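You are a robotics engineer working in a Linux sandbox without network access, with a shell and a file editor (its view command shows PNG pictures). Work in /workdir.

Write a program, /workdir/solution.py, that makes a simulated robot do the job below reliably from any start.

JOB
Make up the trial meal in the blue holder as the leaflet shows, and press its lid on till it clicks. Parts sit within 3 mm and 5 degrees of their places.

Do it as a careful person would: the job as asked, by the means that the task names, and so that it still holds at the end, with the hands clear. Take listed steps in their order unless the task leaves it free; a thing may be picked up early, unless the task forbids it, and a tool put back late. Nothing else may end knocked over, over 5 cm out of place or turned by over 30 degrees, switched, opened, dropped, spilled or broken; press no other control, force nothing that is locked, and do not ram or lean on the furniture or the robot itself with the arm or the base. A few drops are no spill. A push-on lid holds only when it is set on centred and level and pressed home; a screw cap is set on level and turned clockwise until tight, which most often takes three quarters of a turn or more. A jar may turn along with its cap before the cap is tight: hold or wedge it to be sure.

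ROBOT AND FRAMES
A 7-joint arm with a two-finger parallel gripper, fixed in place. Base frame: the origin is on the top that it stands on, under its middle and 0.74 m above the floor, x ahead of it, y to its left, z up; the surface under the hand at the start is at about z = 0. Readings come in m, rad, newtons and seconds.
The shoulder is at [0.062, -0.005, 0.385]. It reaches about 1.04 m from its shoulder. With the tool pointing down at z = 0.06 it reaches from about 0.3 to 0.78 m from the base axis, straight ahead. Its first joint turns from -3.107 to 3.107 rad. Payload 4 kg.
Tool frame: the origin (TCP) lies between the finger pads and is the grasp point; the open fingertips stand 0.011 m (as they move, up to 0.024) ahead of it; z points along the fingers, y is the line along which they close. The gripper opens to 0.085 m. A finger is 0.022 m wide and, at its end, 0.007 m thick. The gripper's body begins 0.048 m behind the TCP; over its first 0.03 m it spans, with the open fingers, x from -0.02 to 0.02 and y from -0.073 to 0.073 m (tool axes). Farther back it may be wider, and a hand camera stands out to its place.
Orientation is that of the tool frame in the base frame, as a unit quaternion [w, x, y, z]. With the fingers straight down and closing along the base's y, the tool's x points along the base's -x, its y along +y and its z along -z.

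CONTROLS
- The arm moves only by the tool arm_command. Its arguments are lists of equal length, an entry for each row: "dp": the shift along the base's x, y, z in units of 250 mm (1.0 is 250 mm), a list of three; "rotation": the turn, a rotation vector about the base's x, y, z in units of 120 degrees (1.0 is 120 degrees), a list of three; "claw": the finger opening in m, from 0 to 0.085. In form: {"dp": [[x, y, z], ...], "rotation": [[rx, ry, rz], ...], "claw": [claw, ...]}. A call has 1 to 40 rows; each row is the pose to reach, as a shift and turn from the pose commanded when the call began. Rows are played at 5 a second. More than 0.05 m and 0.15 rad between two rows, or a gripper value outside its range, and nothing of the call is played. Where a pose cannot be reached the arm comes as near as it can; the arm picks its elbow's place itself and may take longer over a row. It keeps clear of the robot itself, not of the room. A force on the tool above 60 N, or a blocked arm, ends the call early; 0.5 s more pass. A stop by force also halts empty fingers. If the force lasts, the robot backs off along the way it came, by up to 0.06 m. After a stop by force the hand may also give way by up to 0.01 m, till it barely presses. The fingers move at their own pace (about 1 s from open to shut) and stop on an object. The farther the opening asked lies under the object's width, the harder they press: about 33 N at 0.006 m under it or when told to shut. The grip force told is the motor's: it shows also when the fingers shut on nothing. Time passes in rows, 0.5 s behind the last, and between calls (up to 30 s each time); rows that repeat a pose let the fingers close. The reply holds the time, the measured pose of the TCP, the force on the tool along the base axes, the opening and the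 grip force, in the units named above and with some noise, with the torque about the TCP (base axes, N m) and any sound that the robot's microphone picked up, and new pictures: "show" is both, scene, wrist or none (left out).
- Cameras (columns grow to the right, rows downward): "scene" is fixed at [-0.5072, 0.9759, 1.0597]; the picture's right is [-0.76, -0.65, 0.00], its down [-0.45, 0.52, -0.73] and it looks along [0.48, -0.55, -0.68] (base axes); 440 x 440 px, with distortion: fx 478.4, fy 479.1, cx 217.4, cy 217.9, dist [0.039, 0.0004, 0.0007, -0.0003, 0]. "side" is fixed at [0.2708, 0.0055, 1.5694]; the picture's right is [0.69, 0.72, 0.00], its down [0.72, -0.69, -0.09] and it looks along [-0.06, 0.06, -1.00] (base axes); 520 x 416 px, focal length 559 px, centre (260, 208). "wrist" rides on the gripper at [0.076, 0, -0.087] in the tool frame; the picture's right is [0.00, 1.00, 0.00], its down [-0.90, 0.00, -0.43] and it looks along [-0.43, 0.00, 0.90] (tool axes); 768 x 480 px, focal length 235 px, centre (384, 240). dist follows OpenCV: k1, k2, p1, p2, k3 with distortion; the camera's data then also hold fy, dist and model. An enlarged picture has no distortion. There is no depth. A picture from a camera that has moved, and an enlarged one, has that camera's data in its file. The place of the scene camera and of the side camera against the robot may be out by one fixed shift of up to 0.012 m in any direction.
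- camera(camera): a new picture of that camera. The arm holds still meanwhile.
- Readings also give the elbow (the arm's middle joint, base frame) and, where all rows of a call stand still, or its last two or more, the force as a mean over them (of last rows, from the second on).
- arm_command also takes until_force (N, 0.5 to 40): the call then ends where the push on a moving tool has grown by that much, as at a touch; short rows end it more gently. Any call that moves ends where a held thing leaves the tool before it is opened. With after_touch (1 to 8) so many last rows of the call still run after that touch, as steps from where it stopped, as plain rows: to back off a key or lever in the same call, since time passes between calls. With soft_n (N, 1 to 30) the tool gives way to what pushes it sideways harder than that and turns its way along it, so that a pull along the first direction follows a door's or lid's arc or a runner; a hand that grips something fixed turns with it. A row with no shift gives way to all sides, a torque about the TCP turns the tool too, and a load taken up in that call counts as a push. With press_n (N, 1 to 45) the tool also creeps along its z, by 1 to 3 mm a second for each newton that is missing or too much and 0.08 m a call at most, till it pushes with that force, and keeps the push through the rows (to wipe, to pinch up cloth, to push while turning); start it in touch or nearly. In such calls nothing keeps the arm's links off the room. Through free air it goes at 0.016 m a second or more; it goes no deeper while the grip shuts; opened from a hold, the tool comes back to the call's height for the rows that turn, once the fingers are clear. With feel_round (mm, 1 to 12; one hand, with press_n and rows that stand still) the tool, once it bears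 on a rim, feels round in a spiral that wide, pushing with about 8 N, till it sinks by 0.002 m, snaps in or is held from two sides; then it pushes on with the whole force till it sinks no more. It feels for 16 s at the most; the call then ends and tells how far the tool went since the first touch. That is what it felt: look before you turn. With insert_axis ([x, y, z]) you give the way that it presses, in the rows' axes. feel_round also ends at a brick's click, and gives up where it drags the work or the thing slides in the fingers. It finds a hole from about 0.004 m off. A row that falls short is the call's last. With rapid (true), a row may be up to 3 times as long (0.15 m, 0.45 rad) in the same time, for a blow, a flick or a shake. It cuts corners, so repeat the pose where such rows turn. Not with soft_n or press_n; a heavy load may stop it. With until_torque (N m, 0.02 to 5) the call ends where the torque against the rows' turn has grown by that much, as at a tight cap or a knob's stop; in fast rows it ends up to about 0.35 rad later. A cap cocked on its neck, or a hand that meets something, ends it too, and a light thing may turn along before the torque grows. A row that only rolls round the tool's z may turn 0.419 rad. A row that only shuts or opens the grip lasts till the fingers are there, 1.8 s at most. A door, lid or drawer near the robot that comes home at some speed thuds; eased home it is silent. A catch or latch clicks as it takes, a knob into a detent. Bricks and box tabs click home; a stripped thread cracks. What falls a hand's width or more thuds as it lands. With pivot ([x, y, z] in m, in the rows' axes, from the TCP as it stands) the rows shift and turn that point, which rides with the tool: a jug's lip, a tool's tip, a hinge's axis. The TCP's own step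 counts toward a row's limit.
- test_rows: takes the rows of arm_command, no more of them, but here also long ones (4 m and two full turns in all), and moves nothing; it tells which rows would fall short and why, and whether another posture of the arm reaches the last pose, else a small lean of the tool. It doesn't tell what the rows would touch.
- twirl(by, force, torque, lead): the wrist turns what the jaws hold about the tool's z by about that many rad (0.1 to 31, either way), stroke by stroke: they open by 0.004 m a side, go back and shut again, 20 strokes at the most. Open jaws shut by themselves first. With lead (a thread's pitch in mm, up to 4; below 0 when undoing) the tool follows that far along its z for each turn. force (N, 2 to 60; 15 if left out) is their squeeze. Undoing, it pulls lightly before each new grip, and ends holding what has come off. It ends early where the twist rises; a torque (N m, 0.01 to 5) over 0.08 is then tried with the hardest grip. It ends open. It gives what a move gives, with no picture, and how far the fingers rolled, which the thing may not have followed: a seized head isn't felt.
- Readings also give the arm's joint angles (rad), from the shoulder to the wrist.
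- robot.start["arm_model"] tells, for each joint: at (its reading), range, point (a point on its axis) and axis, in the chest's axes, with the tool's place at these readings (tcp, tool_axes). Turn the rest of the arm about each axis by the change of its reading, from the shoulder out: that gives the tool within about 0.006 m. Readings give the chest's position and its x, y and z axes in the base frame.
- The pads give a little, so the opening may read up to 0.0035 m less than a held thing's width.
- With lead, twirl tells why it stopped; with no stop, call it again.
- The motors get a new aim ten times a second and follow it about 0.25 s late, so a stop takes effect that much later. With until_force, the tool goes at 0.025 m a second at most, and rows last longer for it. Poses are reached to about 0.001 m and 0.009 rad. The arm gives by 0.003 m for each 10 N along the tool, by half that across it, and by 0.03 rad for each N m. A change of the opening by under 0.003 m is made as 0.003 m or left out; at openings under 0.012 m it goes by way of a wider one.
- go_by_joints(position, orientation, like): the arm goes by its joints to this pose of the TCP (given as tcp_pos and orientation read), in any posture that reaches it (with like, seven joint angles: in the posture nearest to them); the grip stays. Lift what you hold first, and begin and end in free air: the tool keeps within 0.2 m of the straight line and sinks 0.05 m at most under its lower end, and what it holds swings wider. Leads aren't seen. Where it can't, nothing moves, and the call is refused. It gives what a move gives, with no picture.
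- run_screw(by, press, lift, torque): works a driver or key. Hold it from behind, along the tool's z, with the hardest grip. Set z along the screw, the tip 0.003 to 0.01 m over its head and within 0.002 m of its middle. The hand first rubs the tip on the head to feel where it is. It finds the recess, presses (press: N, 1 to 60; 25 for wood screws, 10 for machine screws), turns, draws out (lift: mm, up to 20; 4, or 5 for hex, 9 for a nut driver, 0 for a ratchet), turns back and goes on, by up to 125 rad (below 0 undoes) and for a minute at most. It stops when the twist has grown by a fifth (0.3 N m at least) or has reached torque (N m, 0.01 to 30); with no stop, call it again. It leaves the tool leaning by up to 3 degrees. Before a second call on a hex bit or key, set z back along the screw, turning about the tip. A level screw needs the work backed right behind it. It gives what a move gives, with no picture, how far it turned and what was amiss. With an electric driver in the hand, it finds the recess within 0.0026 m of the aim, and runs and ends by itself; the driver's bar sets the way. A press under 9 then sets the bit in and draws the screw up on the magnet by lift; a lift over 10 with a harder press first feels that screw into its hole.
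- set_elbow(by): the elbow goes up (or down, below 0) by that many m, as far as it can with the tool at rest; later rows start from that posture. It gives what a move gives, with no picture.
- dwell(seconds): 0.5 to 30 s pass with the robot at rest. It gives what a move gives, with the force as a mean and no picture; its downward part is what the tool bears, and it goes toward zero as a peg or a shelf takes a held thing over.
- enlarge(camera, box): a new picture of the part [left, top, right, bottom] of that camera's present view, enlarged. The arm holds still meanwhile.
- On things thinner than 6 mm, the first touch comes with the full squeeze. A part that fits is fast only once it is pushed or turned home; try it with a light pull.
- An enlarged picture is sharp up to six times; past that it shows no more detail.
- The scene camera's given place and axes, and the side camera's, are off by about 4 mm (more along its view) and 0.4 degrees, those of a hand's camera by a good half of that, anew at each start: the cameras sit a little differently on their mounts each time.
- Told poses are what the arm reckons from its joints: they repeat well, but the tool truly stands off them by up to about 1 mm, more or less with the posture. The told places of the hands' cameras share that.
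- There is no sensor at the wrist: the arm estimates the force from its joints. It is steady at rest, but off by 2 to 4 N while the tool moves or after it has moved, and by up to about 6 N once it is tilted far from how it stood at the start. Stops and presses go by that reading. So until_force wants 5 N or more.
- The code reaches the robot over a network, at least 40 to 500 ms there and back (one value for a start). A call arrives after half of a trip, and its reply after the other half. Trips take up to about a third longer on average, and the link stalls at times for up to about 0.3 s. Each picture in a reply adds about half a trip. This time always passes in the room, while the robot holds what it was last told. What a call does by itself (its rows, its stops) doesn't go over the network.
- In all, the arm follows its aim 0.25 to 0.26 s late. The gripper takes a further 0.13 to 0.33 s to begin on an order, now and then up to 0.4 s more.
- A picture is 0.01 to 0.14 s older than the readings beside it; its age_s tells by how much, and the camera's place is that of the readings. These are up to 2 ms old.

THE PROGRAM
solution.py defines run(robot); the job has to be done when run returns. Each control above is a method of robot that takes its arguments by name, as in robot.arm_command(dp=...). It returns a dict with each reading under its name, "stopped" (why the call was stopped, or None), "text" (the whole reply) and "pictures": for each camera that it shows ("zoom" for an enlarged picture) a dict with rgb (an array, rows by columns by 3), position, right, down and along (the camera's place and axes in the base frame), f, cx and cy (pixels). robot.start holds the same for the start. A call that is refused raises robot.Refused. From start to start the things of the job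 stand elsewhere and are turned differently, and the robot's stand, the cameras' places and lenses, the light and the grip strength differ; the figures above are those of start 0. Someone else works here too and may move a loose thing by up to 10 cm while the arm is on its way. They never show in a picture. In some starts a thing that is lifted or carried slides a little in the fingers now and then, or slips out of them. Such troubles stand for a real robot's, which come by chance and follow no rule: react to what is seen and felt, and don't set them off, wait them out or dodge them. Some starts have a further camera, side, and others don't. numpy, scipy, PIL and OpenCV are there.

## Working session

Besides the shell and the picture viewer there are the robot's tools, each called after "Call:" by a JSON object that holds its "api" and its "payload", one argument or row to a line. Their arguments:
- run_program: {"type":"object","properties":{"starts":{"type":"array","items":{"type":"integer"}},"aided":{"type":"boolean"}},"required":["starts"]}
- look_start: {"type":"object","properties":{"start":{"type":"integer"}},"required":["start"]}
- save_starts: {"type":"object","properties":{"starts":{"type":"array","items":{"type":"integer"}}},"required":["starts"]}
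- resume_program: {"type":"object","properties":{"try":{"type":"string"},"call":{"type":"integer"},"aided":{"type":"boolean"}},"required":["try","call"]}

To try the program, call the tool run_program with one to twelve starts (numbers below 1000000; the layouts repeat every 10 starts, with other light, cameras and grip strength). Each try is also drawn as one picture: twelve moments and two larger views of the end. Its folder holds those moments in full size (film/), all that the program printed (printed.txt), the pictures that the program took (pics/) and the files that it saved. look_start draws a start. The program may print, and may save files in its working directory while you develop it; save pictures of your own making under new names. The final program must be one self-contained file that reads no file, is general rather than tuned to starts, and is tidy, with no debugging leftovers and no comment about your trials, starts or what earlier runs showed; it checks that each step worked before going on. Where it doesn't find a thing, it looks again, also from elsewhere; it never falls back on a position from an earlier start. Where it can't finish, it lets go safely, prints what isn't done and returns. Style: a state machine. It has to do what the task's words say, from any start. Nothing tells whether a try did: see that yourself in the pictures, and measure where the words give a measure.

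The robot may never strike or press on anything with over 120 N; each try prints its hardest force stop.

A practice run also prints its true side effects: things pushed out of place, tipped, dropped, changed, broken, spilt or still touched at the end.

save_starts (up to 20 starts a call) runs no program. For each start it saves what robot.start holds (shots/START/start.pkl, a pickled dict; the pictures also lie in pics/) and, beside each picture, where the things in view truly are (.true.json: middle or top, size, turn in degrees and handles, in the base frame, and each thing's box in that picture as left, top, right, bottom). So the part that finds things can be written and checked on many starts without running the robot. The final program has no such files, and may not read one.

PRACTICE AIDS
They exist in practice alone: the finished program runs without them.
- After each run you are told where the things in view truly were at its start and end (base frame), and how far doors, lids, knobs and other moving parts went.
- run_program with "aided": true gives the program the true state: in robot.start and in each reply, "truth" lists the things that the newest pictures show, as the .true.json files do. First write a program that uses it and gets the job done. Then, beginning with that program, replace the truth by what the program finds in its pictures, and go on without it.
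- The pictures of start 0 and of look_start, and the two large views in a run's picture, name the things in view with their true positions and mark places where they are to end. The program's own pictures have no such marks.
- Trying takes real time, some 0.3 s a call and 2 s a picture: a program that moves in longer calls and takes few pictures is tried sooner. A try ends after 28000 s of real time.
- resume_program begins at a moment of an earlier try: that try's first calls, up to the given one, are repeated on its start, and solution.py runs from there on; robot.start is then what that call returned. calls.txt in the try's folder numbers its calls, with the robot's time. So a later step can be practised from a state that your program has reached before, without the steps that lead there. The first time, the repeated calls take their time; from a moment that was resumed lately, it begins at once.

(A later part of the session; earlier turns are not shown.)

View /workdir/v/a.png

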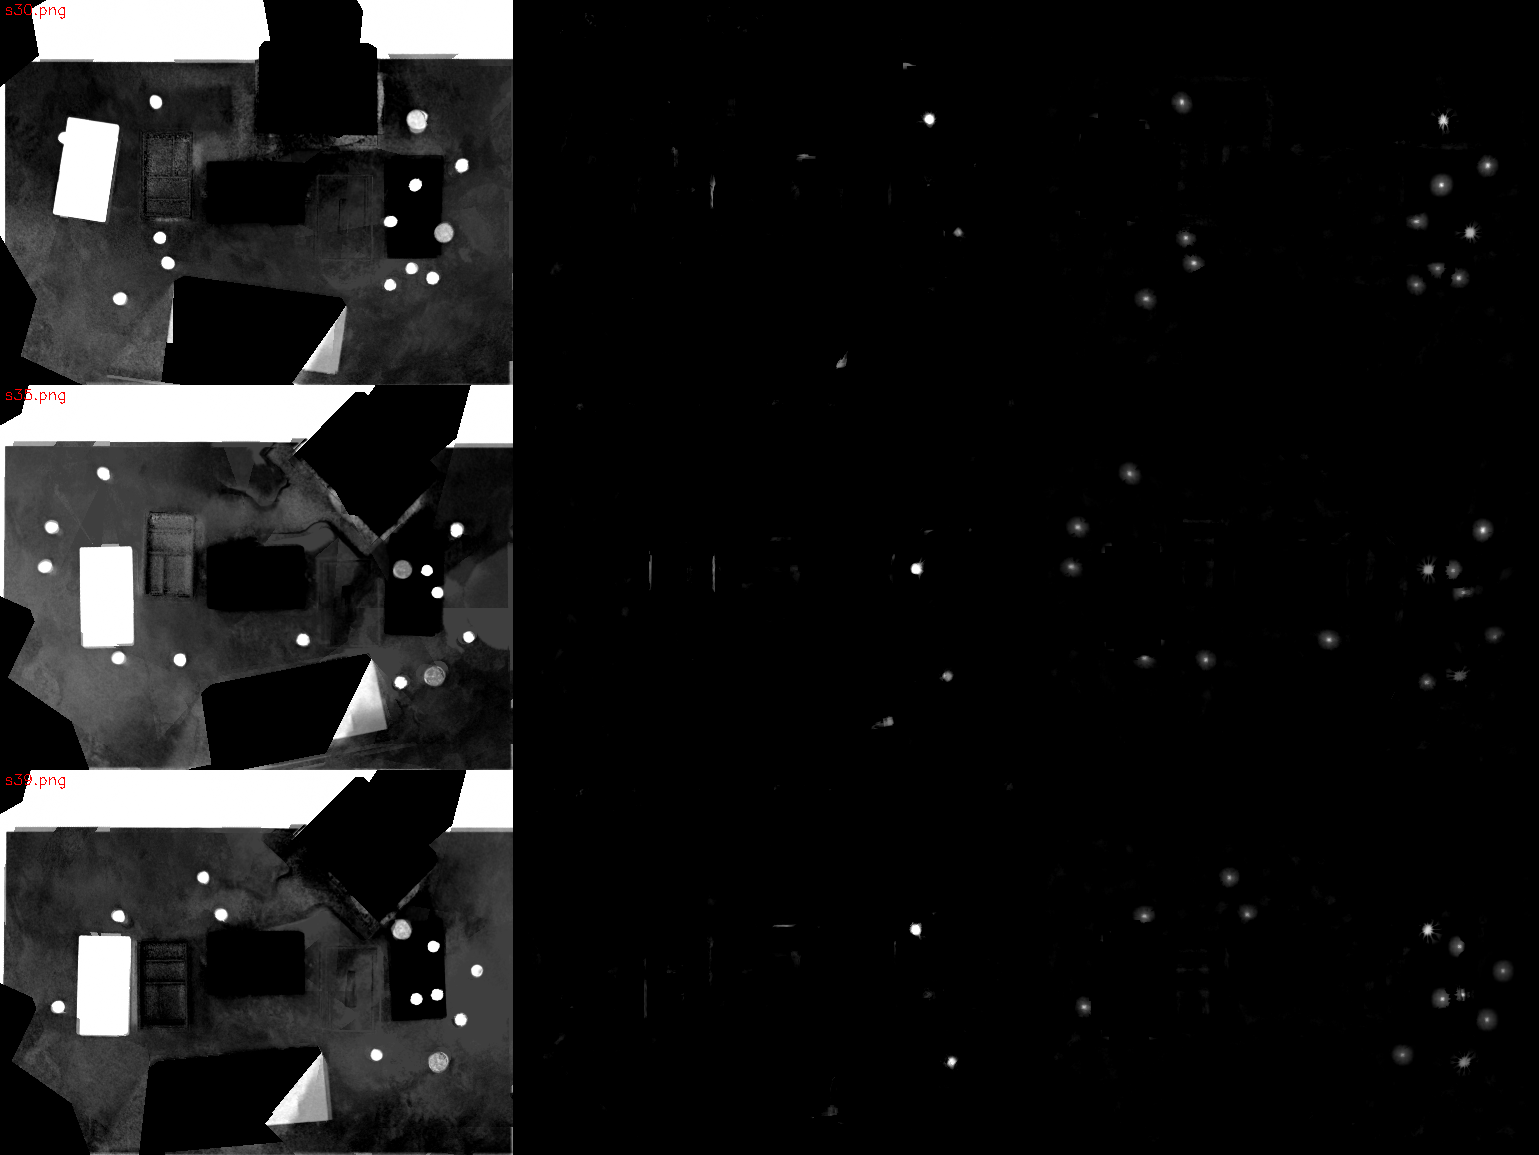

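```bash
cd /workdir; ls; wc -l src/*.py; cat src/1_head.py src/2_things.py
```

```text
__pycache__
dev
pics
runs
shots
solution.py
src
src_v1
start0
v
   78 src/1_head.py
   96 src/2_things.py
  218 src/3_vision.py
  245 src/4_find.py
  227 src/5_motion.py
  489 src/6_job.py
 1353 total
"""Make up the trial meal in the blue holder and press its lid on.

All lengths are in metres.  A pose of the hand is [x, y, z, heading, lean]: the heading points
from the fingers to the hand camera, and a positive lean tips the wrist that way.  A flat thing
has a place [x, y, z, yaw]; the tray's own axes are u (to the right, facing the leaflet) and v
(towards the leaflet).
"""
import itertools
from dataclasses import dataclass

import cv2
import numpy as np
from scipy import ndimage
from scipy.spatial.transform import Rotation

UP = np.array([0.0, 0.0, 1.0])


# ---------------------------------------------------------------------------------- geometry

def wrap(angle):
    return (angle + np.pi) % (2 * np.pi) - np.pi


def turn(angle):
    return Rotation.from_rotvec(angle * UP).as_matrix()


def put(points, place):
    """Points given in a thing's own axes, in the base frame."""
    return np.asarray(points) @ turn(place[3]).T + place[:3]


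def local(points, place):
    """Points given in the base frame, in a thing's own axes."""
    return (np.asarray(points) - place[:3]) @ turn(place[3])


def raised(poses, by):
    """Poses or places, so much higher."""
    return poses + np.multiply.outer(by, np.eye(np.shape(poses)[-1])[2])


def corners(*layers):
    """Corners of level rectangles, each given as (half length, half width, height)."""
    return np.array([(i * a, j * b, z) for a, b, z in layers
                     for i, j in ((-1, -1), (1, -1), (1, 1), (-1, 1))])


def rings(*layers, count=32):
    """Points on level circles, each given as (radius, height)."""
    angles = np.arange(count) * 2 * np.pi / count
    return np.array([(r * np.cos(a), r * np.sin(a), z) for r, z in layers for a in angles])


def apart(a, b):
    """Distance as seen from above."""
    return np.linalg.norm(np.asarray(a)[..., :2] - np.asarray(b)[..., :2], axis=-1)


class Solid:
    """An obstacle: a prism on a rectangle whose outline is blown up by a radius."""

    def __init__(self, centre, half, axes=np.eye(3), radius=0.0):
        self.centre, self.half, self.axes, self.radius = np.array(centre), half, axes, radius

    @classmethod
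    def block(cls, place, u, v, top, margin=0.0):
        """The block that spans the ranges u and v of a thing's axes, up to a height in it."""
        half = (np.ptp(u) / 2, np.ptp(v) / 2, top + margin)
        return cls(put((np.mean(u), np.mean(v), 0), place), half, turn(place[3]), margin)

    def distance(self, points):
        x, y, z = np.moveaxis(np.abs((points - self.centre) @ self.axes) - self.half, -1, 0)
        flat = np.hypot(x.clip(0), y.clip(0)) + np.maximum(x, y).clip(None, 0) - self.radius
        return np.hypot(flat.clip(0), z.clip(0)) + np.maximum(flat, z).clip(None, 0)


# ------------------------------------------------------------------------ the things of the job

HOLDER = corners((0.118, 0.074, 0.0), (0.118, 0.074, 0.0207))
HOLDER_FLOOR, HOLDER_TOP = 0.008, 0.023
TRAY = corners((0.101, 0.057, 0.0), (0.107, 0.063, 0.0365), (0.107, 0.063, 0.038))
TRAY_FLOOR, TRAY_RIM, DIVIDER_TOP = 0.004, 0.038, 0.0205
TRAY_INSIDE = (0.099, 0.055)
DIVIDERS = [((0.001, 0.005), (-0.055, 0.055)), ((0.057, 0.061), (-0.055, 0.055)),
            ((-0.099, 0.001), (-0.017, -0.013))]
LID = corners((0.1105, 0.0665, 0.0), (0.1105, 0.0665, 0.008))
LID_RIM = corners((0.1098, 0.0658, 0.004))      # the middle of the band that its skirt shows as
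LID_HANDLE, LID_PLATE, LID_TOP = (0.045, 0.011), 0.009, 0.025
LID_SEAT = 0.031            # height of a closed lid's lower edge over the tray's foot
LEAFLET_WIDTH, LEAFLET_LENGTH, LEAFLET_LEAN = 0.42, 0.30, np.radians(30)
WORK_AREA = (0.64, 0.48)    # how far from the holder, along u and v, parts are looked for
GROUND_LEVELS = (0.0, HOLDER_FLOOR, 0.01)   # bare top, holder's floor, mats


@dataclass(eq=False)
class Food:
    name: str
    signal: str         # the picture signal in which it stands out
    body: np.ndarray    # points on its surface, about the middle of its foot
    hold: float         # finger opening that holds it without a dent
    bite: float         # how far under its top the fingertips take it
    slots: list         # its places (u, v) in the tray

    @property
    def radius(self):
        return self.body[:, 0].max()

    @property
    def height(self):
        return self.body[:, 2].max()


SPHERE = rings(*[(0.015 * np.sin(a), 0.015 - 0.015 * np.cos(a))
                 for a in np.linspace(0, np.pi, 13)], count=24)
COLUMNS = (-0.0823, -0.049, -0.0157)
MEATBALL = Food("meatball", "red", SPHERE, 0.0255, 0.020,
                [(u, v) for v in (0.038, 0.004) for u in COLUMNS])
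GRAVY = Food("gravy pellet", "red", rings((0.015, 0.0), (0.014, 0.0175), (0.0125, 0.019)),
             0.0257, 0.010, [(u, -0.036) for u in COLUMNS])
RICE = Food("rice portion", "grain", rings((0.0235, 0.0), (0.0235, 0.022), (0.022, 0.024)),
            0.0436, 0.011, [(0.031, 0.0272), (0.031, -0.0272)])
PEAS = Food("pea portion", "green", rings((0.013, 0.0), (0.0155, 0.003), (0.0155, 0.019), (0.013, 0.022)),
            0.0295, 0.011, [(0.080, 0.0363), (0.080, 0.0), (0.080, -0.0363)])
RECIPE = (MEATBALL, GRAVY, RICE, PEAS)      # in the leaflet's order


@dataclass(eq=False)
class Piece:
    """One portion of food where it was last seen."""
    food: Food
    foot: np.ndarray
    score: float = 0.0
    tilt: tuple = (0.0, 0.0)    # rotation vector about the base's x and y

    @property
    def middle(self):
        return self.foot + UP * self.food.height / 2

    def solid(self, margin=0.002):
        half = (0, 0, self.food.height / 2 + margin)
        return Solid(self.middle, half, radius=self.food.radius + margin)


def walls(place, inside, outside, top, margin):
    (a, b), (c, d) = inside, outside
    spans = [((-c, -a), (-d, d)), ((a, c), (-d, d)), ((-c, c), (-d, -b)), ((-c, c), (b, d))]
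    return [Solid.block(place, u, v, top, margin) for u, v in spans]


def holder_solids(place):
    return walls(place, (0.103, 0.059), HOLDER[:, :2].max(0), HOLDER_TOP, 0.002)


def tray_solids(place):
    return (walls(place, TRAY_INSIDE, TRAY[:, :2].max(0), TRAY_RIM, 0.002)
            + [Solid.block(place, u, v, DIVIDER_TOP, 0.002) for u, v in DIVIDERS]
            + [Solid(place[:3], (*TRAY_INSIDE, TRAY_FLOOR + 0.001), turn(place[3]))])


def lid_solids(place):
    return [Solid(place[:3], (*LID[:, :2].max(0), LID_PLATE + 0.001), turn(place[3]), 0.002),
            Solid(place[:3], (*LID_HANDLE, LID_TOP + 0.002), turn(place[3]), 0.003)]


def leaflet_solids(place):
    axes = turn(place[3]) @ Rotation.from_rotvec([-LEAFLET_LEAN, 0, 0]).as_matrix()
    side = LEAFLET_WIDTH / 2
    board = Solid(place[:3] + axes @ [0, 0.003, LEAFLET_LENGTH / 2],
                  (side, 0.003, LEAFLET_LENGTH / 2 + 0.012), axes, 0.012)
    return [board, Solid.block(place, (-side, side), (0.0, 0.17), 0.006, 0.005)]
```

```bash
cd /workdir; cat src/3_vision.py
```

```text
# ------------------------------------------------------------------------------------- vision

CAMERA_AT = np.array([0.0757, 0.0, -0.087])
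CAMERA_AXES = np.array([[0, 1, 0], [-0.9027, 0, -0.4302], [-0.4302, 0, 0.9027]])
CAMERA_FOCAL, CAMERA_SIZE = 235.2, np.array([768, 480])
FINGERTIPS = np.array([0.0096, 0.0, 0.0237])    # front edge of the shut fingers, in tool axes
FINGER_ROW = 265    # the fingers show only below this row of the hand camera's picture


class Camera:
    """What is known of the hand camera: its error of mounting and its colour cast."""

    def __init__(self, start):
        told = np.array(start["pictures"]["wrist"]["position"])
        self.shift = told - start["tcp_pos"] - rotation_of(start) @ CAMERA_AT
        self.error = np.zeros(6)
        self.white = np.ones(3, np.float32)


class View:
    """A picture of the hand camera, with the means to go between it and the room."""

    def __init__(self, picture, camera):
        self.camera, self.rgb = camera, picture["rgb"].astype(np.float32)
        self.focal, self.centre = picture["f"], np.array([picture["cx"], picture["cy"]])
        self.told_axes = Rotation.from_matrix(
            [picture["right"], picture["down"], picture["along"]]).as_matrix()
        self.told_eye = np.array(picture["position"]) - camera.shift
        self.tool_axes = self.told_axes.T @ CAMERA_AXES
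        self.tcp = self.told_eye - self.tool_axes @ CAMERA_AT
        self.signals = {}

    @property
    def eye(self):
        return self.told_eye + self.camera.error[:3] @ self.told_axes

    @property
    def axes(self):
        return Rotation.from_rotvec(self.camera.error[3:]).as_matrix() @ self.told_axes

    def pixels(self, points):
        ahead = (points - self.eye) @ self.axes.T
        return self.centre + self.focal * ahead[..., :2] / ahead[..., 2:].clip(1e-3)

    def signal(self, name):
        """A picture in which one kind of surface is high, whatever the light."""
        if name not in self.signals:
            white = self.camera.white
            balanced = np.minimum(self.rgb / white, 250 / white.max())
            r, g, b = cv2.split(cv2.GaussianBlur(balanced, (0, 0), 0.8))
            total = r + g + b + 30
            self.signals[name] = {
                "red": lambda: ((r - np.maximum(g, b)) - (g - b).clip(0) / 4).clip(0) / total,
                "green": lambda: (g - np.maximum(r, b)).clip(0) / total,
                "blue": lambda: np.minimum(b - g, 2 * (g - r)).clip(0) / total,
                "cream": lambda: 3 * ((np.minimum(r, g) - b) / total).clip(-0.01, 0.03),
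                "tint": lambda: (np.maximum(np.maximum(r, g), b) * 3 + 30) / total - 1,
                "light": lambda: np.log(np.minimum(np.minimum(r, g), b) + 20),
                "line": lambda: np.log(total),
                "grain": lambda: grain_of(np.log(total + 30)),
                "colour": lambda: np.log(cv2.merge([r, g, b]) + 20),
                "dark": lambda: 1 - np.maximum(np.maximum(r, g), b).clip(45) / 255,
            }[name]()
        return self.signals[name]

    def read(self, name, pixels):
        """A signal at these pixels; NaN outside the picture."""
        at = (pixels - 0.5).clip(-9, 9999).astype(np.float32).reshape(-1, pixels.shape[-2], 2)
        values = cv2.remap(self.signal(name), at, None, cv2.INTER_LINEAR,
                           borderMode=cv2.BORDER_CONSTANT, borderValue=(np.nan,) * 3)
        return values.reshape(pixels.shape[:-1] + values.shape[2:])

    def sample(self, name, points):
        return self.read(name, self.pixels(points))


class Outline:
    """The edge points found in a view near the silhouette of a convex body."""

    def __init__(self, view, body, signal, reach, usable=None):
        self.view = view
        self.scale = view.focal / ((body.mean(0) - view.eye) @ view.axes[2])
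        seen = view.pixels(body)
        hull = cv2.convexHull(seen.astype(np.float32), returnPoints=False)[:, 0]
        lengths = np.linalg.norm(seen[np.roll(hull, -1)] - seen[hull], axis=1)
        stations = (np.arange(120) + 0.5) / 120 * lengths.sum()
        side = np.searchsorted(lengths.cumsum(), stations)
        share = 1 - (lengths.cumsum()[side] - stations) / lengths[side]
        self.first, self.second = hull[side], np.roll(hull, -1)[side]
        points = body[self.first] + share[:, None] * (body[self.second] - body[self.first])
        along, outward = self.directions(seen)

        steps = np.linspace(-reach, reach, 49) * self.scale
        band = np.linspace(-0.5, 0.5, 5) * min(lengths.sum() / 120, 0.005 * self.scale)
        comb = (view.pixels(points)[:, None, None] + band[:, None, None] * along[:, None, None]
                + steps[:, None] * outward[:, None, None])
        profile = np.atleast_3d(view.read(signal, comb).mean(1))
        keep = np.isfinite(profile).all((1, 2)) & (True if usable is None else usable(view, points))
        millimetre = 0.001 * self.scale / (steps[1] - steps[0])
        fall = -ndimage.gaussian_filter1d(np.nan_to_num(profile), max(1.0, 0.4 * millimetre),
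                                          axis=1, order=1, mode="nearest")
        fall = (np.abs(fall) if signal == "colour" else fall).sum(2)
        if signal == "line":    # clear plastic shows as a band that may be light or dark
            fall = ndimage.gaussian_filter1d(np.sqrt(np.abs(fall)), 2 * millimetre, mode="constant")
        rows, peak = np.arange(len(fall)), fall.argmax(1).clip(1, len(steps) - 2)
        before, at, after = (fall[rows, peak + k] for k in (-1, 0, 1))
        fine = (0.5 * (before - after) / np.minimum(before - 2 * at + after, -1e-9)).clip(-1, 1)
        found = comb[rows, 2, peak] + (fine * (steps[1] - steps[0]))[:, None] * outward
        self.sought = keep.sum()
        keep &= at > 0.2 * np.median(at[keep] if keep.any() else at).clip(1e-5)
        self.found, self.first, self.second = found[keep], self.first[keep], self.second[keep]

    def directions(self, seen):
        along = seen[self.second] - seen[self.first]
        along /= np.linalg.norm(along, axis=1, keepdims=True) + 1e-9
        return along, np.stack([along[:, 1], -along[:, 0]], 1)

    def misfit(self, body):
        """How far outside the body's silhouette each edge point lies."""
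        seen = self.view.pixels(body)
        return ((self.found - seen[self.first]) * self.directions(seen)[1]).sum(1) / self.scale


def fit_body(views, shape, guess, stages, rough=0.0005, prior=None, usable=None):
    """Fit the parameters of shape(parameters) to its silhouettes in the views.

    Each stage seeks the edges anew, in a signal and within a reach.  prior(parameters) may give further
    misfits, in standard deviations.  Returns the parameters and, for the worst view, the share
    of the silhouette that lies on edges.
    """
    values = np.array(guess, float)

    def misfits(trial):
        body = shape(trial)
        return np.concatenate([outline.misfit(body) / rough for outline in outlines]
                              + [prior(trial) if prior else [], (trial - guess) / 0.02])

    for signal, reach in stages:
        outlines = [Outline(view, shape(values), signal, reach, usable) for view in views]
        count = sum(len(outline.found) for outline in outlines)
        if count < 15:
            return values, 0.0
        for tolerance in np.geomspace(max(1.0, reach / rough), 1.0, 6):
            now = misfits(values)
            slopes = np.array([misfits(values + step) - now
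                               for step in np.eye(len(values)) * 1e-5]).T / 1e-5
            weights = np.ones(len(now))
            weights[:count] = 1 / (1 + (now[:count] / (2 * tolerance)) ** 2)
            values = values - np.linalg.lstsq(slopes * weights[:, None], now * weights)[0]
    body = shape(values)
    return values, min((np.abs(outline.misfit(body)) < 2.5 * rough).sum() / max(outline.sought, 15)
                       for outline in outlines)


class Plan:
    """Views laid on one level grid, as a map of a part of the table."""

    def __init__(self, views, place, half, cell, blinds=()):
        u, v = (np.arange(-h, h + cell / 2, cell) for h in half)
        self.points = put(np.stack(np.broadcast_arrays(u, v[:, None], 0.0), -1), place)
        self.views, self.place, self.half, self.cell = views, place, np.array(half), cell
        self.pixels = []
        for view in views:
            pixels = view.pixels(self.points)
            for blind in blinds:
                shadow = self.cells(view.eye + (blind - view.eye) * (
                    (view.eye[2] - place[2]) / (view.eye[2] - blind[:, 2:]).clip(0.02)))
                mask = np.zeros(pixels.shape[:2], np.uint8)
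                cv2.fillConvexPoly(mask, cv2.convexHull(shadow.astype(np.int32)), 1)
                pixels[mask > 0] = -9
            self.pixels.append(pixels)

    def cells(self, points):
        return (local(points, self.place)[..., :2] + self.half) / self.cell

    def layers(self, name):
        return np.array([view.read(name, pixels) for view, pixels in zip(self.views, self.pixels)])

    def map(self, name):
        return median(self.layers(name))

    def spots(self, layer, radius):
        """How much a disc at each cell stands over nearly all of its surroundings."""
        size = radius / self.cell
        smooth = ndimage.uniform_filter(np.nan_to_num(layer), max(1, round(size / 3)))
        smooth[np.isnan(layer)] = np.nan

        def round_about(distance, count):
            shifts = rings((distance, 0), count=count)
            return np.sort([cv2.warpAffine(smooth, np.array([[1, 0, x], [0, 1, y]]),
                                           smooth.shape[::-1], flags=cv2.INTER_NEAREST,
                                           borderValue=np.nan) for x, y, _ in shifts], axis=0)

        inside, outside = round_about(0.6 * size, 8), round_about(1.55 * size, 12)
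        return inside[1:].mean(0) * 0.5 + inside[1] * 0.5 - outside[8]


def grain_of(picture):
    """High where a picture is covered with thin dark lines, as rice is from close by."""
    lines = cv2.morphologyEx(picture, cv2.MORPH_BLACKHAT, np.ones((5, 5)))
    lines = cv2.GaussianBlur(lines.clip(0, 0.06), (0, 0), 2).clip(0.006, 0.022)
    for operation, size in ((cv2.MORPH_CLOSE, 15), (cv2.MORPH_OPEN, 21)):
        lines = cv2.morphologyEx(lines, operation,
                                 cv2.getStructuringElement(cv2.MORPH_ELLIPSE, (size, size)))
    return 8 * (lines - 0.006)


def median(layers):
    """Median over the first axis that passes over NaN, and is NaN where all are."""
    ordered, count = np.sort(layers, axis=0), np.isfinite(layers).sum(0, keepdims=True)
    middle = [np.take_along_axis(ordered, k.clip(0), 0)[0] for k in ((count - 1) // 2, count // 2)]
    return (middle[0] + middle[1]) / 2


def rotation_of(reading):
    return Rotation.from_quat(np.roll(reading["orientation"], -1)).as_matrix()
```

```bash
cd /workdir; cat src/4_find.py
```

```text
# ------------------------------------------------------------------------------ finding things

def white_of(views):
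    """The camera's colour cast, from the nearly grey surfaces in the views."""
    rgb = np.concatenate([view.rgb[::6, ::6].reshape(-1, 3) for view in views])
    rgb = rgb[(rgb.min(1) > 50) & (rgb.max(1) < 235) & (rgb.min(1) > 0.7 * rgb.max(1))]
    return np.median(rgb / rgb.mean(1, keepdims=True), axis=0)


def find_slab(plan, mask, body):
    """Place of the patch of the mask that is most like the body seen from above, or None."""
    mask = cv2.morphologyEx(mask.astype(np.uint8), cv2.MORPH_OPEN, np.ones((3, 3)))
    count, labels, stats, _ = cv2.connectedComponentsWithStats(mask)
    size, best = 2 * body[:, :2].max(0), (0.07, None)
    for label in range(1, count):
        if stats[label, cv2.CC_STAT_AREA] * plan.cell ** 2 > 0.4 * size.prod():
            cells = plan.points[labels == label][:, :2].astype(np.float32)
            (x, y), (a, b), degrees = cv2.minAreaRect(cells)
            miss = np.abs([max(a, b), min(a, b)] - size).sum()
            if miss < best[0]:
                best = (miss, np.array([x, y, 0, np.radians(degrees + 90 * (b > a))]))
    return best[1]


def fit_flat(views, body, place, signal, reaches, rough=0.0005, usable=None):
    """Refine x, y and yaw of a level thing; returns its place and how well it fits."""
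    def place_at(values):
        return np.array([values[0], values[1], place[2], values[2] * 10])

    values, fit = fit_body(views, lambda trial: put(body, place_at(trial)),
                           [place[0], place[1], place[3] / 10],
                           [(signal, reach) for reach in reaches], rough, usable=usable)
    return place_at(values), fit


def find_fingertips(view):
    """The pixel at which the slit between the shut fingers meets their front edge."""
    picture = cv2.GaussianBlur(np.log(view.rgb + 20), (0, 0), 1.5)
    x, y = view.pixels(view.tcp + view.tool_axes @ FINGERTIPS).astype(int)
    pad = int(0.04 * view.focal)
    slit = np.median(picture[y + 2 * pad:y + 3 * pad, x - 2 * pad:x + 2 * pad].sum(2), axis=0)
    x += ndimage.gaussian_filter1d(slit, pad / 8, order=2, mode="nearest").argmax() - 2 * pad
    steps = np.abs(np.diff(picture[y - 2 * pad:y + 2 * pad, x - pad:x + pad], axis=0)).sum(2)
    return np.array([x + 0.5, y + np.percentile(steps, 25, axis=1).argmax() - 2 * pad + 1])


def fit_holder(views, fingers, place):
    """The holder's place and how well it fits; sets the camera's error of mounting with it."""
    camera, seen = fingers.camera, find_fingertips(fingers)

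    def shape(values):
        camera.error = values[3:] * [1, 1, 1, 2, 2, 2]
        return put(HOLDER, [values[0], values[1], 0, values[2] * 10])

    def prior(values):
        tips = fingers.pixels(fingers.tcp + fingers.tool_axes @ FINGERTIPS)
        return np.r_[values[3:] / 0.0025, np.arcsinh((tips - seen) / 4) * 12]

    values, fit = fit_body(views, shape, np.r_[place[:2], place[3] / 10, np.zeros(6)],
                           [("blue", reach) for reach in (0.018, 0.008, 0.003, 0.002)], prior=prior)
    return np.array([values[0], values[1], 0, values[2] * 10]), fit


def leaflet_face(place, margin=0.0):
    """Corners of the leaflet's board, whose place is the middle of its lower edge."""
    slope = np.array([0, np.sin(LEAFLET_LEAN), np.cos(LEAFLET_LEAN)])
    side = np.array([LEAFLET_WIDTH / 2 + margin, 0, 0])
    return put([i * side + k * slope for i in (-1, 1)
                for k in (-margin, LEAFLET_LENGTH + margin)], place)


def find_leaflet(views, holder):
    """Place of the leaning board behind the holder, from its print seen in stereo, or None."""
    plan = Plan(views, np.r_[put((0, 0.33, 0.13), holder), holder[3]], (0.45, 0.3), 0.0012)
    sift, marks = cv2.SIFT_create(), []
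    for view, layer in zip(views, plan.layers("line")):
        keys, looks = sift.detectAndCompute(np.nan_to_num(np.exp(layer) / 3.2).astype(np.uint8), None)
        if len(keys) > 1:
            columns, rows = np.round([key.pt for key in keys]).astype(int).T
            marks.append((view.eye, plan.points[rows, columns] - view.eye, looks))
    cloud = [np.empty((0, 3))]
    for (eye_a, rays_a, looks_a), (eye_b, rays_b, looks_b) in itertools.combinations(marks, 2):
        pairs = [(m.queryIdx, m.trainIdx) for m, n in cv2.BFMatcher().knnMatch(looks_a, looks_b, 2)
                 if m.distance < 0.85 * n.distance]
        if pairs:
            a, b = rays_a[np.array(pairs)[:, 0]], rays_b[np.array(pairs)[:, 1]]
            normal = np.cross(a, b)
            square = (normal ** 2).sum(1) + 1e-12
            met = eye_a + a * ((np.cross(eye_b - eye_a, b) * normal).sum(1) / square)[:, None]
            gap = np.abs(normal @ (eye_b - eye_a)) / np.sqrt(square)
            cloud.append(met[(gap < 0.004) & (met[:, 2] > 0.02) & (met[:, 2] < 0.28)])
    cloud, support, place = np.concatenate(cloud), 11, None
    for yaw in holder[3] + np.radians(np.arange(-45, 46)):
        u, v, z = (cloud @ turn(yaw)).T
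        v = v - z * np.tan(LEAFLET_LEAN)
        together = np.abs(v - v[:, None]) < 0.005
        if together.sum(1).max(initial=0) > support:
            on_board = together[together.sum(1).argmax()]
            support = on_board.sum()
            middle = np.percentile(u[on_board], [6, 94]).mean()
            place = np.r_[turn(yaw) @ [middle, np.median(v[on_board]), 0], yaw]
    if place is None:
        return None
    # The board's side edges lie where its white falls off to the table on both sides.
    offsets = np.arange(-0.12, 0.12, 0.002)
    heights = np.linspace(0.01, 0.12, 12)[:, None] * [0, np.tan(LEAFLET_LEAN), 1]

    def strip(u):
        points = put(heights + (offsets + u)[:, None, None] * [1, 0, 0], place)
        return np.array([view.sample("light", points) for view in views])

    steps = [median(np.moveaxis(strip(side * (LEAFLET_WIDTH / 2 - 0.004))
                                - strip(side * (LEAFLET_WIDTH / 2 + 0.004)), 1, -1
                                ).reshape(-1, len(offsets))) for side in (-1, 1)]
    match = ndimage.gaussian_filter1d(np.nan_to_num(steps).clip(-0.2, 0.2).sum(0), 1)
    return np.r_[put((offsets[match.argmax()], 0, 0), place), place[3]]


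def tray_way_round(views, place):
    """The tray's place with its yaw turned so that the dividers lie where they show."""
    def edges(yaw):
        total = 0.0
        for (u0, u1), (v0, v1) in DIVIDERS[1:]:
            lengthwise = u1 - u0 > v1 - v0
            along = np.linspace(-0.035, 0.035, 30)[:, None, None] * [lengthwise, not lengthwise, 0]
            across = np.linspace(-0.004, 0.004, 17)[:, None] * [not lengthwise, lengthwise, 0]
            points = put(along + across + [(u0 + u1) / 2, (v0 + v1) / 2, DIVIDER_TOP - 0.001],
                         np.r_[place[:3], yaw])
            for view in views:
                total += np.nansum(np.abs(median(np.diff(view.sample("line", points)))))
        return total

    ways = edges(place[3]), edges(place[3] + np.pi)
    return np.r_[place[:3], wrap(place[3] + np.pi * np.argmax(ways))], max(ways) / min(ways)


def find_lid(plan, plain):
    """Place of the faint rectangle of the lid's rim on the plain parts of a plan, or None."""
    layers = plan.layers("line")
    half, best = (LID[:, :2].max(0) - 0.001) / plan.cell, (0.0, None)
    slopes = [np.gradient(layers, axis=axis) for axis in (2, 1)]
    tensor = np.dstack([np.nan_to_num(median(a * b / (slopes[0] ** 2 + slopes[1] ** 2 + 2e-4)))
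                        for a, b in itertools.combinations_with_replacement(slopes, 2)])
    tensor = cv2.GaussianBlur(tensor, (0, 0), 0.002 / plan.cell)
    side = int(np.hypot(*plain.shape))
    stack = np.dstack([tensor[..., 0] - tensor[..., 2], 2 * tensor[..., 1], plain]).astype(np.float32)
    for yaw in np.radians(np.arange(0, 180, 2.0)):
        back = np.c_[turn(yaw)[:2, :2], plan.half / plan.cell - turn(yaw)[:2, :2].sum(1) * side / 2]
        turned = cv2.warpAffine(stack, back, (side, side), flags=cv2.WARP_INVERSE_MAP + 1)
        crosswise = turned[..., 0] * np.float32(np.cos(2 * yaw)) + turned[..., 1] * np.float32(np.sin(2 * yaw))
        length, width = (1.9 * half).astype(int)
        ends, sides = cv2.blur(crosswise, (1, width)), cv2.blur(-crosswise, (length, 1))
        four = [np.roll(ends, round(k * half[0]), 1) for k in (-1, 1)] \
            + [np.roll(sides, round(k * half[1]), 0) for k in (-1, 1)]
        score = np.prod(np.clip(four, 0.003, None), axis=0) ** 0.25
        score *= cv2.blur(turned[..., 2], (length, width)) > 0.8
        row, column = np.unravel_index(score.argmax(), score.shape)
        if score.max() > best[0]:
            centre = (back @ [column, row, 1]) * plan.cell - plan.half
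            best = (score.max(), np.r_[put(np.r_[centre, 0], plan.place)[:2], 0, plan.place[3] + yaw])
    return best[1], best[0]


def find_mats(plan):
    """The strongly coloured boards that parts lie on, as obstacles."""
    coloured = (plan.map("tint") > 0.25) & ~(plan.map("blue") > 0.06)
    coloured = cv2.morphologyEx(coloured.astype(np.uint8), cv2.MORPH_CLOSE, np.ones((3, 3)))
    wider_than_food = np.ones((round(0.04 / plan.cell),) * 2)
    count, labels, stats, _ = cv2.connectedComponentsWithStats(
        cv2.morphologyEx(coloured, cv2.MORPH_OPEN, wider_than_food))
    mats = []
    for label in range(1, count):
        (x, y), (a, b), degrees = cv2.minAreaRect(plan.points[labels == label][:, :2].astype(np.float32))
        if 0.09 < min(a, b) and max(a, b) < 0.32:
            mats.append(Solid((x, y, 0), (a / 2, b / 2, GROUND_LEVELS[-1] + 0.001),
                              turn(np.radians(degrees)), 0.003))
    return mats


def peaks_of(plan, scores, least):
    """Pieces at the peaks of each food's map of scores, the plainest first."""
    peaks, pieces = [], []
    for food, score in scores.items():
        score = cv2.GaussianBlur(np.nan_to_num(score), (0, 0), 0.002 / plan.cell)
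        highest = ndimage.maximum_filter(score, round(food.radius / plan.cell))
        peaks += [Piece(food, plan.points[row, column] * [1, 1, 0], score[row, column])
                  for row, column in np.argwhere((score == highest) & (score > least))]
    for peak in sorted(peaks, key=lambda peak: -peak.score):
        if all(apart(peak.foot, other.foot) > 0.7 * (peak.food.radius + other.food.radius)
               for other in pieces):
            pieces.append(peak)
            if peak.food is MEATBALL and redness(plan.views, peak.foot + UP * plan.place[2]) > 0.345:
                peak.food = GRAVY
    return pieces


def redness(views, point):
    """How strong the colour round a point is; gravy's is stronger than meat's."""
    ring = rings((0.004, 0), (0.008, 0), (0.011, 0), count=12) + point
    r, g, b = np.concatenate([np.exp(view.sample("colour", ring)) - 20 for view in views]).T
    return np.nanpercentile(np.r_[(r - b) / (r + g + b + 1), 0], 90)


def find_pieces(plan, close):
    """The portions of food that lie on the table.  From afar, rice shows only as a pale spot."""
    scores = {food: plan.spots(plan.map(food.signal), food.radius)
              for food in (MEATBALL, PEAS) + (RICE,) * close}
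    if not close:
        scores[RICE] = median(np.array([
            plan.spots(light, RICE.radius).clip(-0.25, 0.3) / 5
            + plan.spots(cream, RICE.radius).clip(-0.02)
            for light, cream in zip(plan.layers("light"), plan.layers("cream"))]))
    return peaks_of(plan, scores, 0.03)


def find_contents(views, tray):
    """The portions of food that lie in the tray, close as they may be to one another."""
    plan = Plan(views, raised(tray, 0.022), np.add(TRAY_INSIDE, 0.012), 0.001)
    red, green = plan.map("red") > 0.06, plan.map("green") > 0.02
    pale = (plan.map("grain") > 0.03) & (plan.map("dark") < 0.7) & ~red & ~green
    scores = {}
    for food, mask in ((MEATBALL, red), (PEAS, green), (RICE, pale)):
        disc = cv2.getStructuringElement(cv2.MORPH_ELLIPSE, (round(2 * food.radius / plan.cell) | 1,) * 2)
        scores[food] = cv2.filter2D(mask * 1.0, -1, disc / disc.sum(), borderType=cv2.BORDER_CONSTANT)
    return [piece for piece in peaks_of(plan, scores, 0.5)
            if (np.abs(local(piece.foot, tray)[:2]) < TRAY_INSIDE).all()]


def body_of(food, foot, tilt=(0, 0)):
    middle = UP * food.height / 2
    return Rotation.from_rotvec([*tilt, 0]).apply(food.body - middle) + middle + foot


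def fit_piece(views, food, foot, level=None, usable=None, stages=None):
    """A portion fitted to its silhouettes, upright on a level or, with none given, lying freely."""
    stages = stages or [(food.signal, 0.009), (food.signal, 0.004), ("colour", 0.002)]
    if level is not None:
        values, fit = fit_body(views, lambda xy: food.body + np.r_[xy, level], foot[:2],
                               stages, usable=usable)
        return Piece(food, np.r_[values, level], fit)
    values, fit = fit_body(views, lambda v: body_of(food, v[:3], v[3:] * 50), np.r_[foot, 0, 0],
                           stages, prior=lambda v: v[3:] / 0.002, usable=usable)
    return Piece(food, values[:3], fit, tuple(values[3:] * 50 * (food is not MEATBALL)))
```

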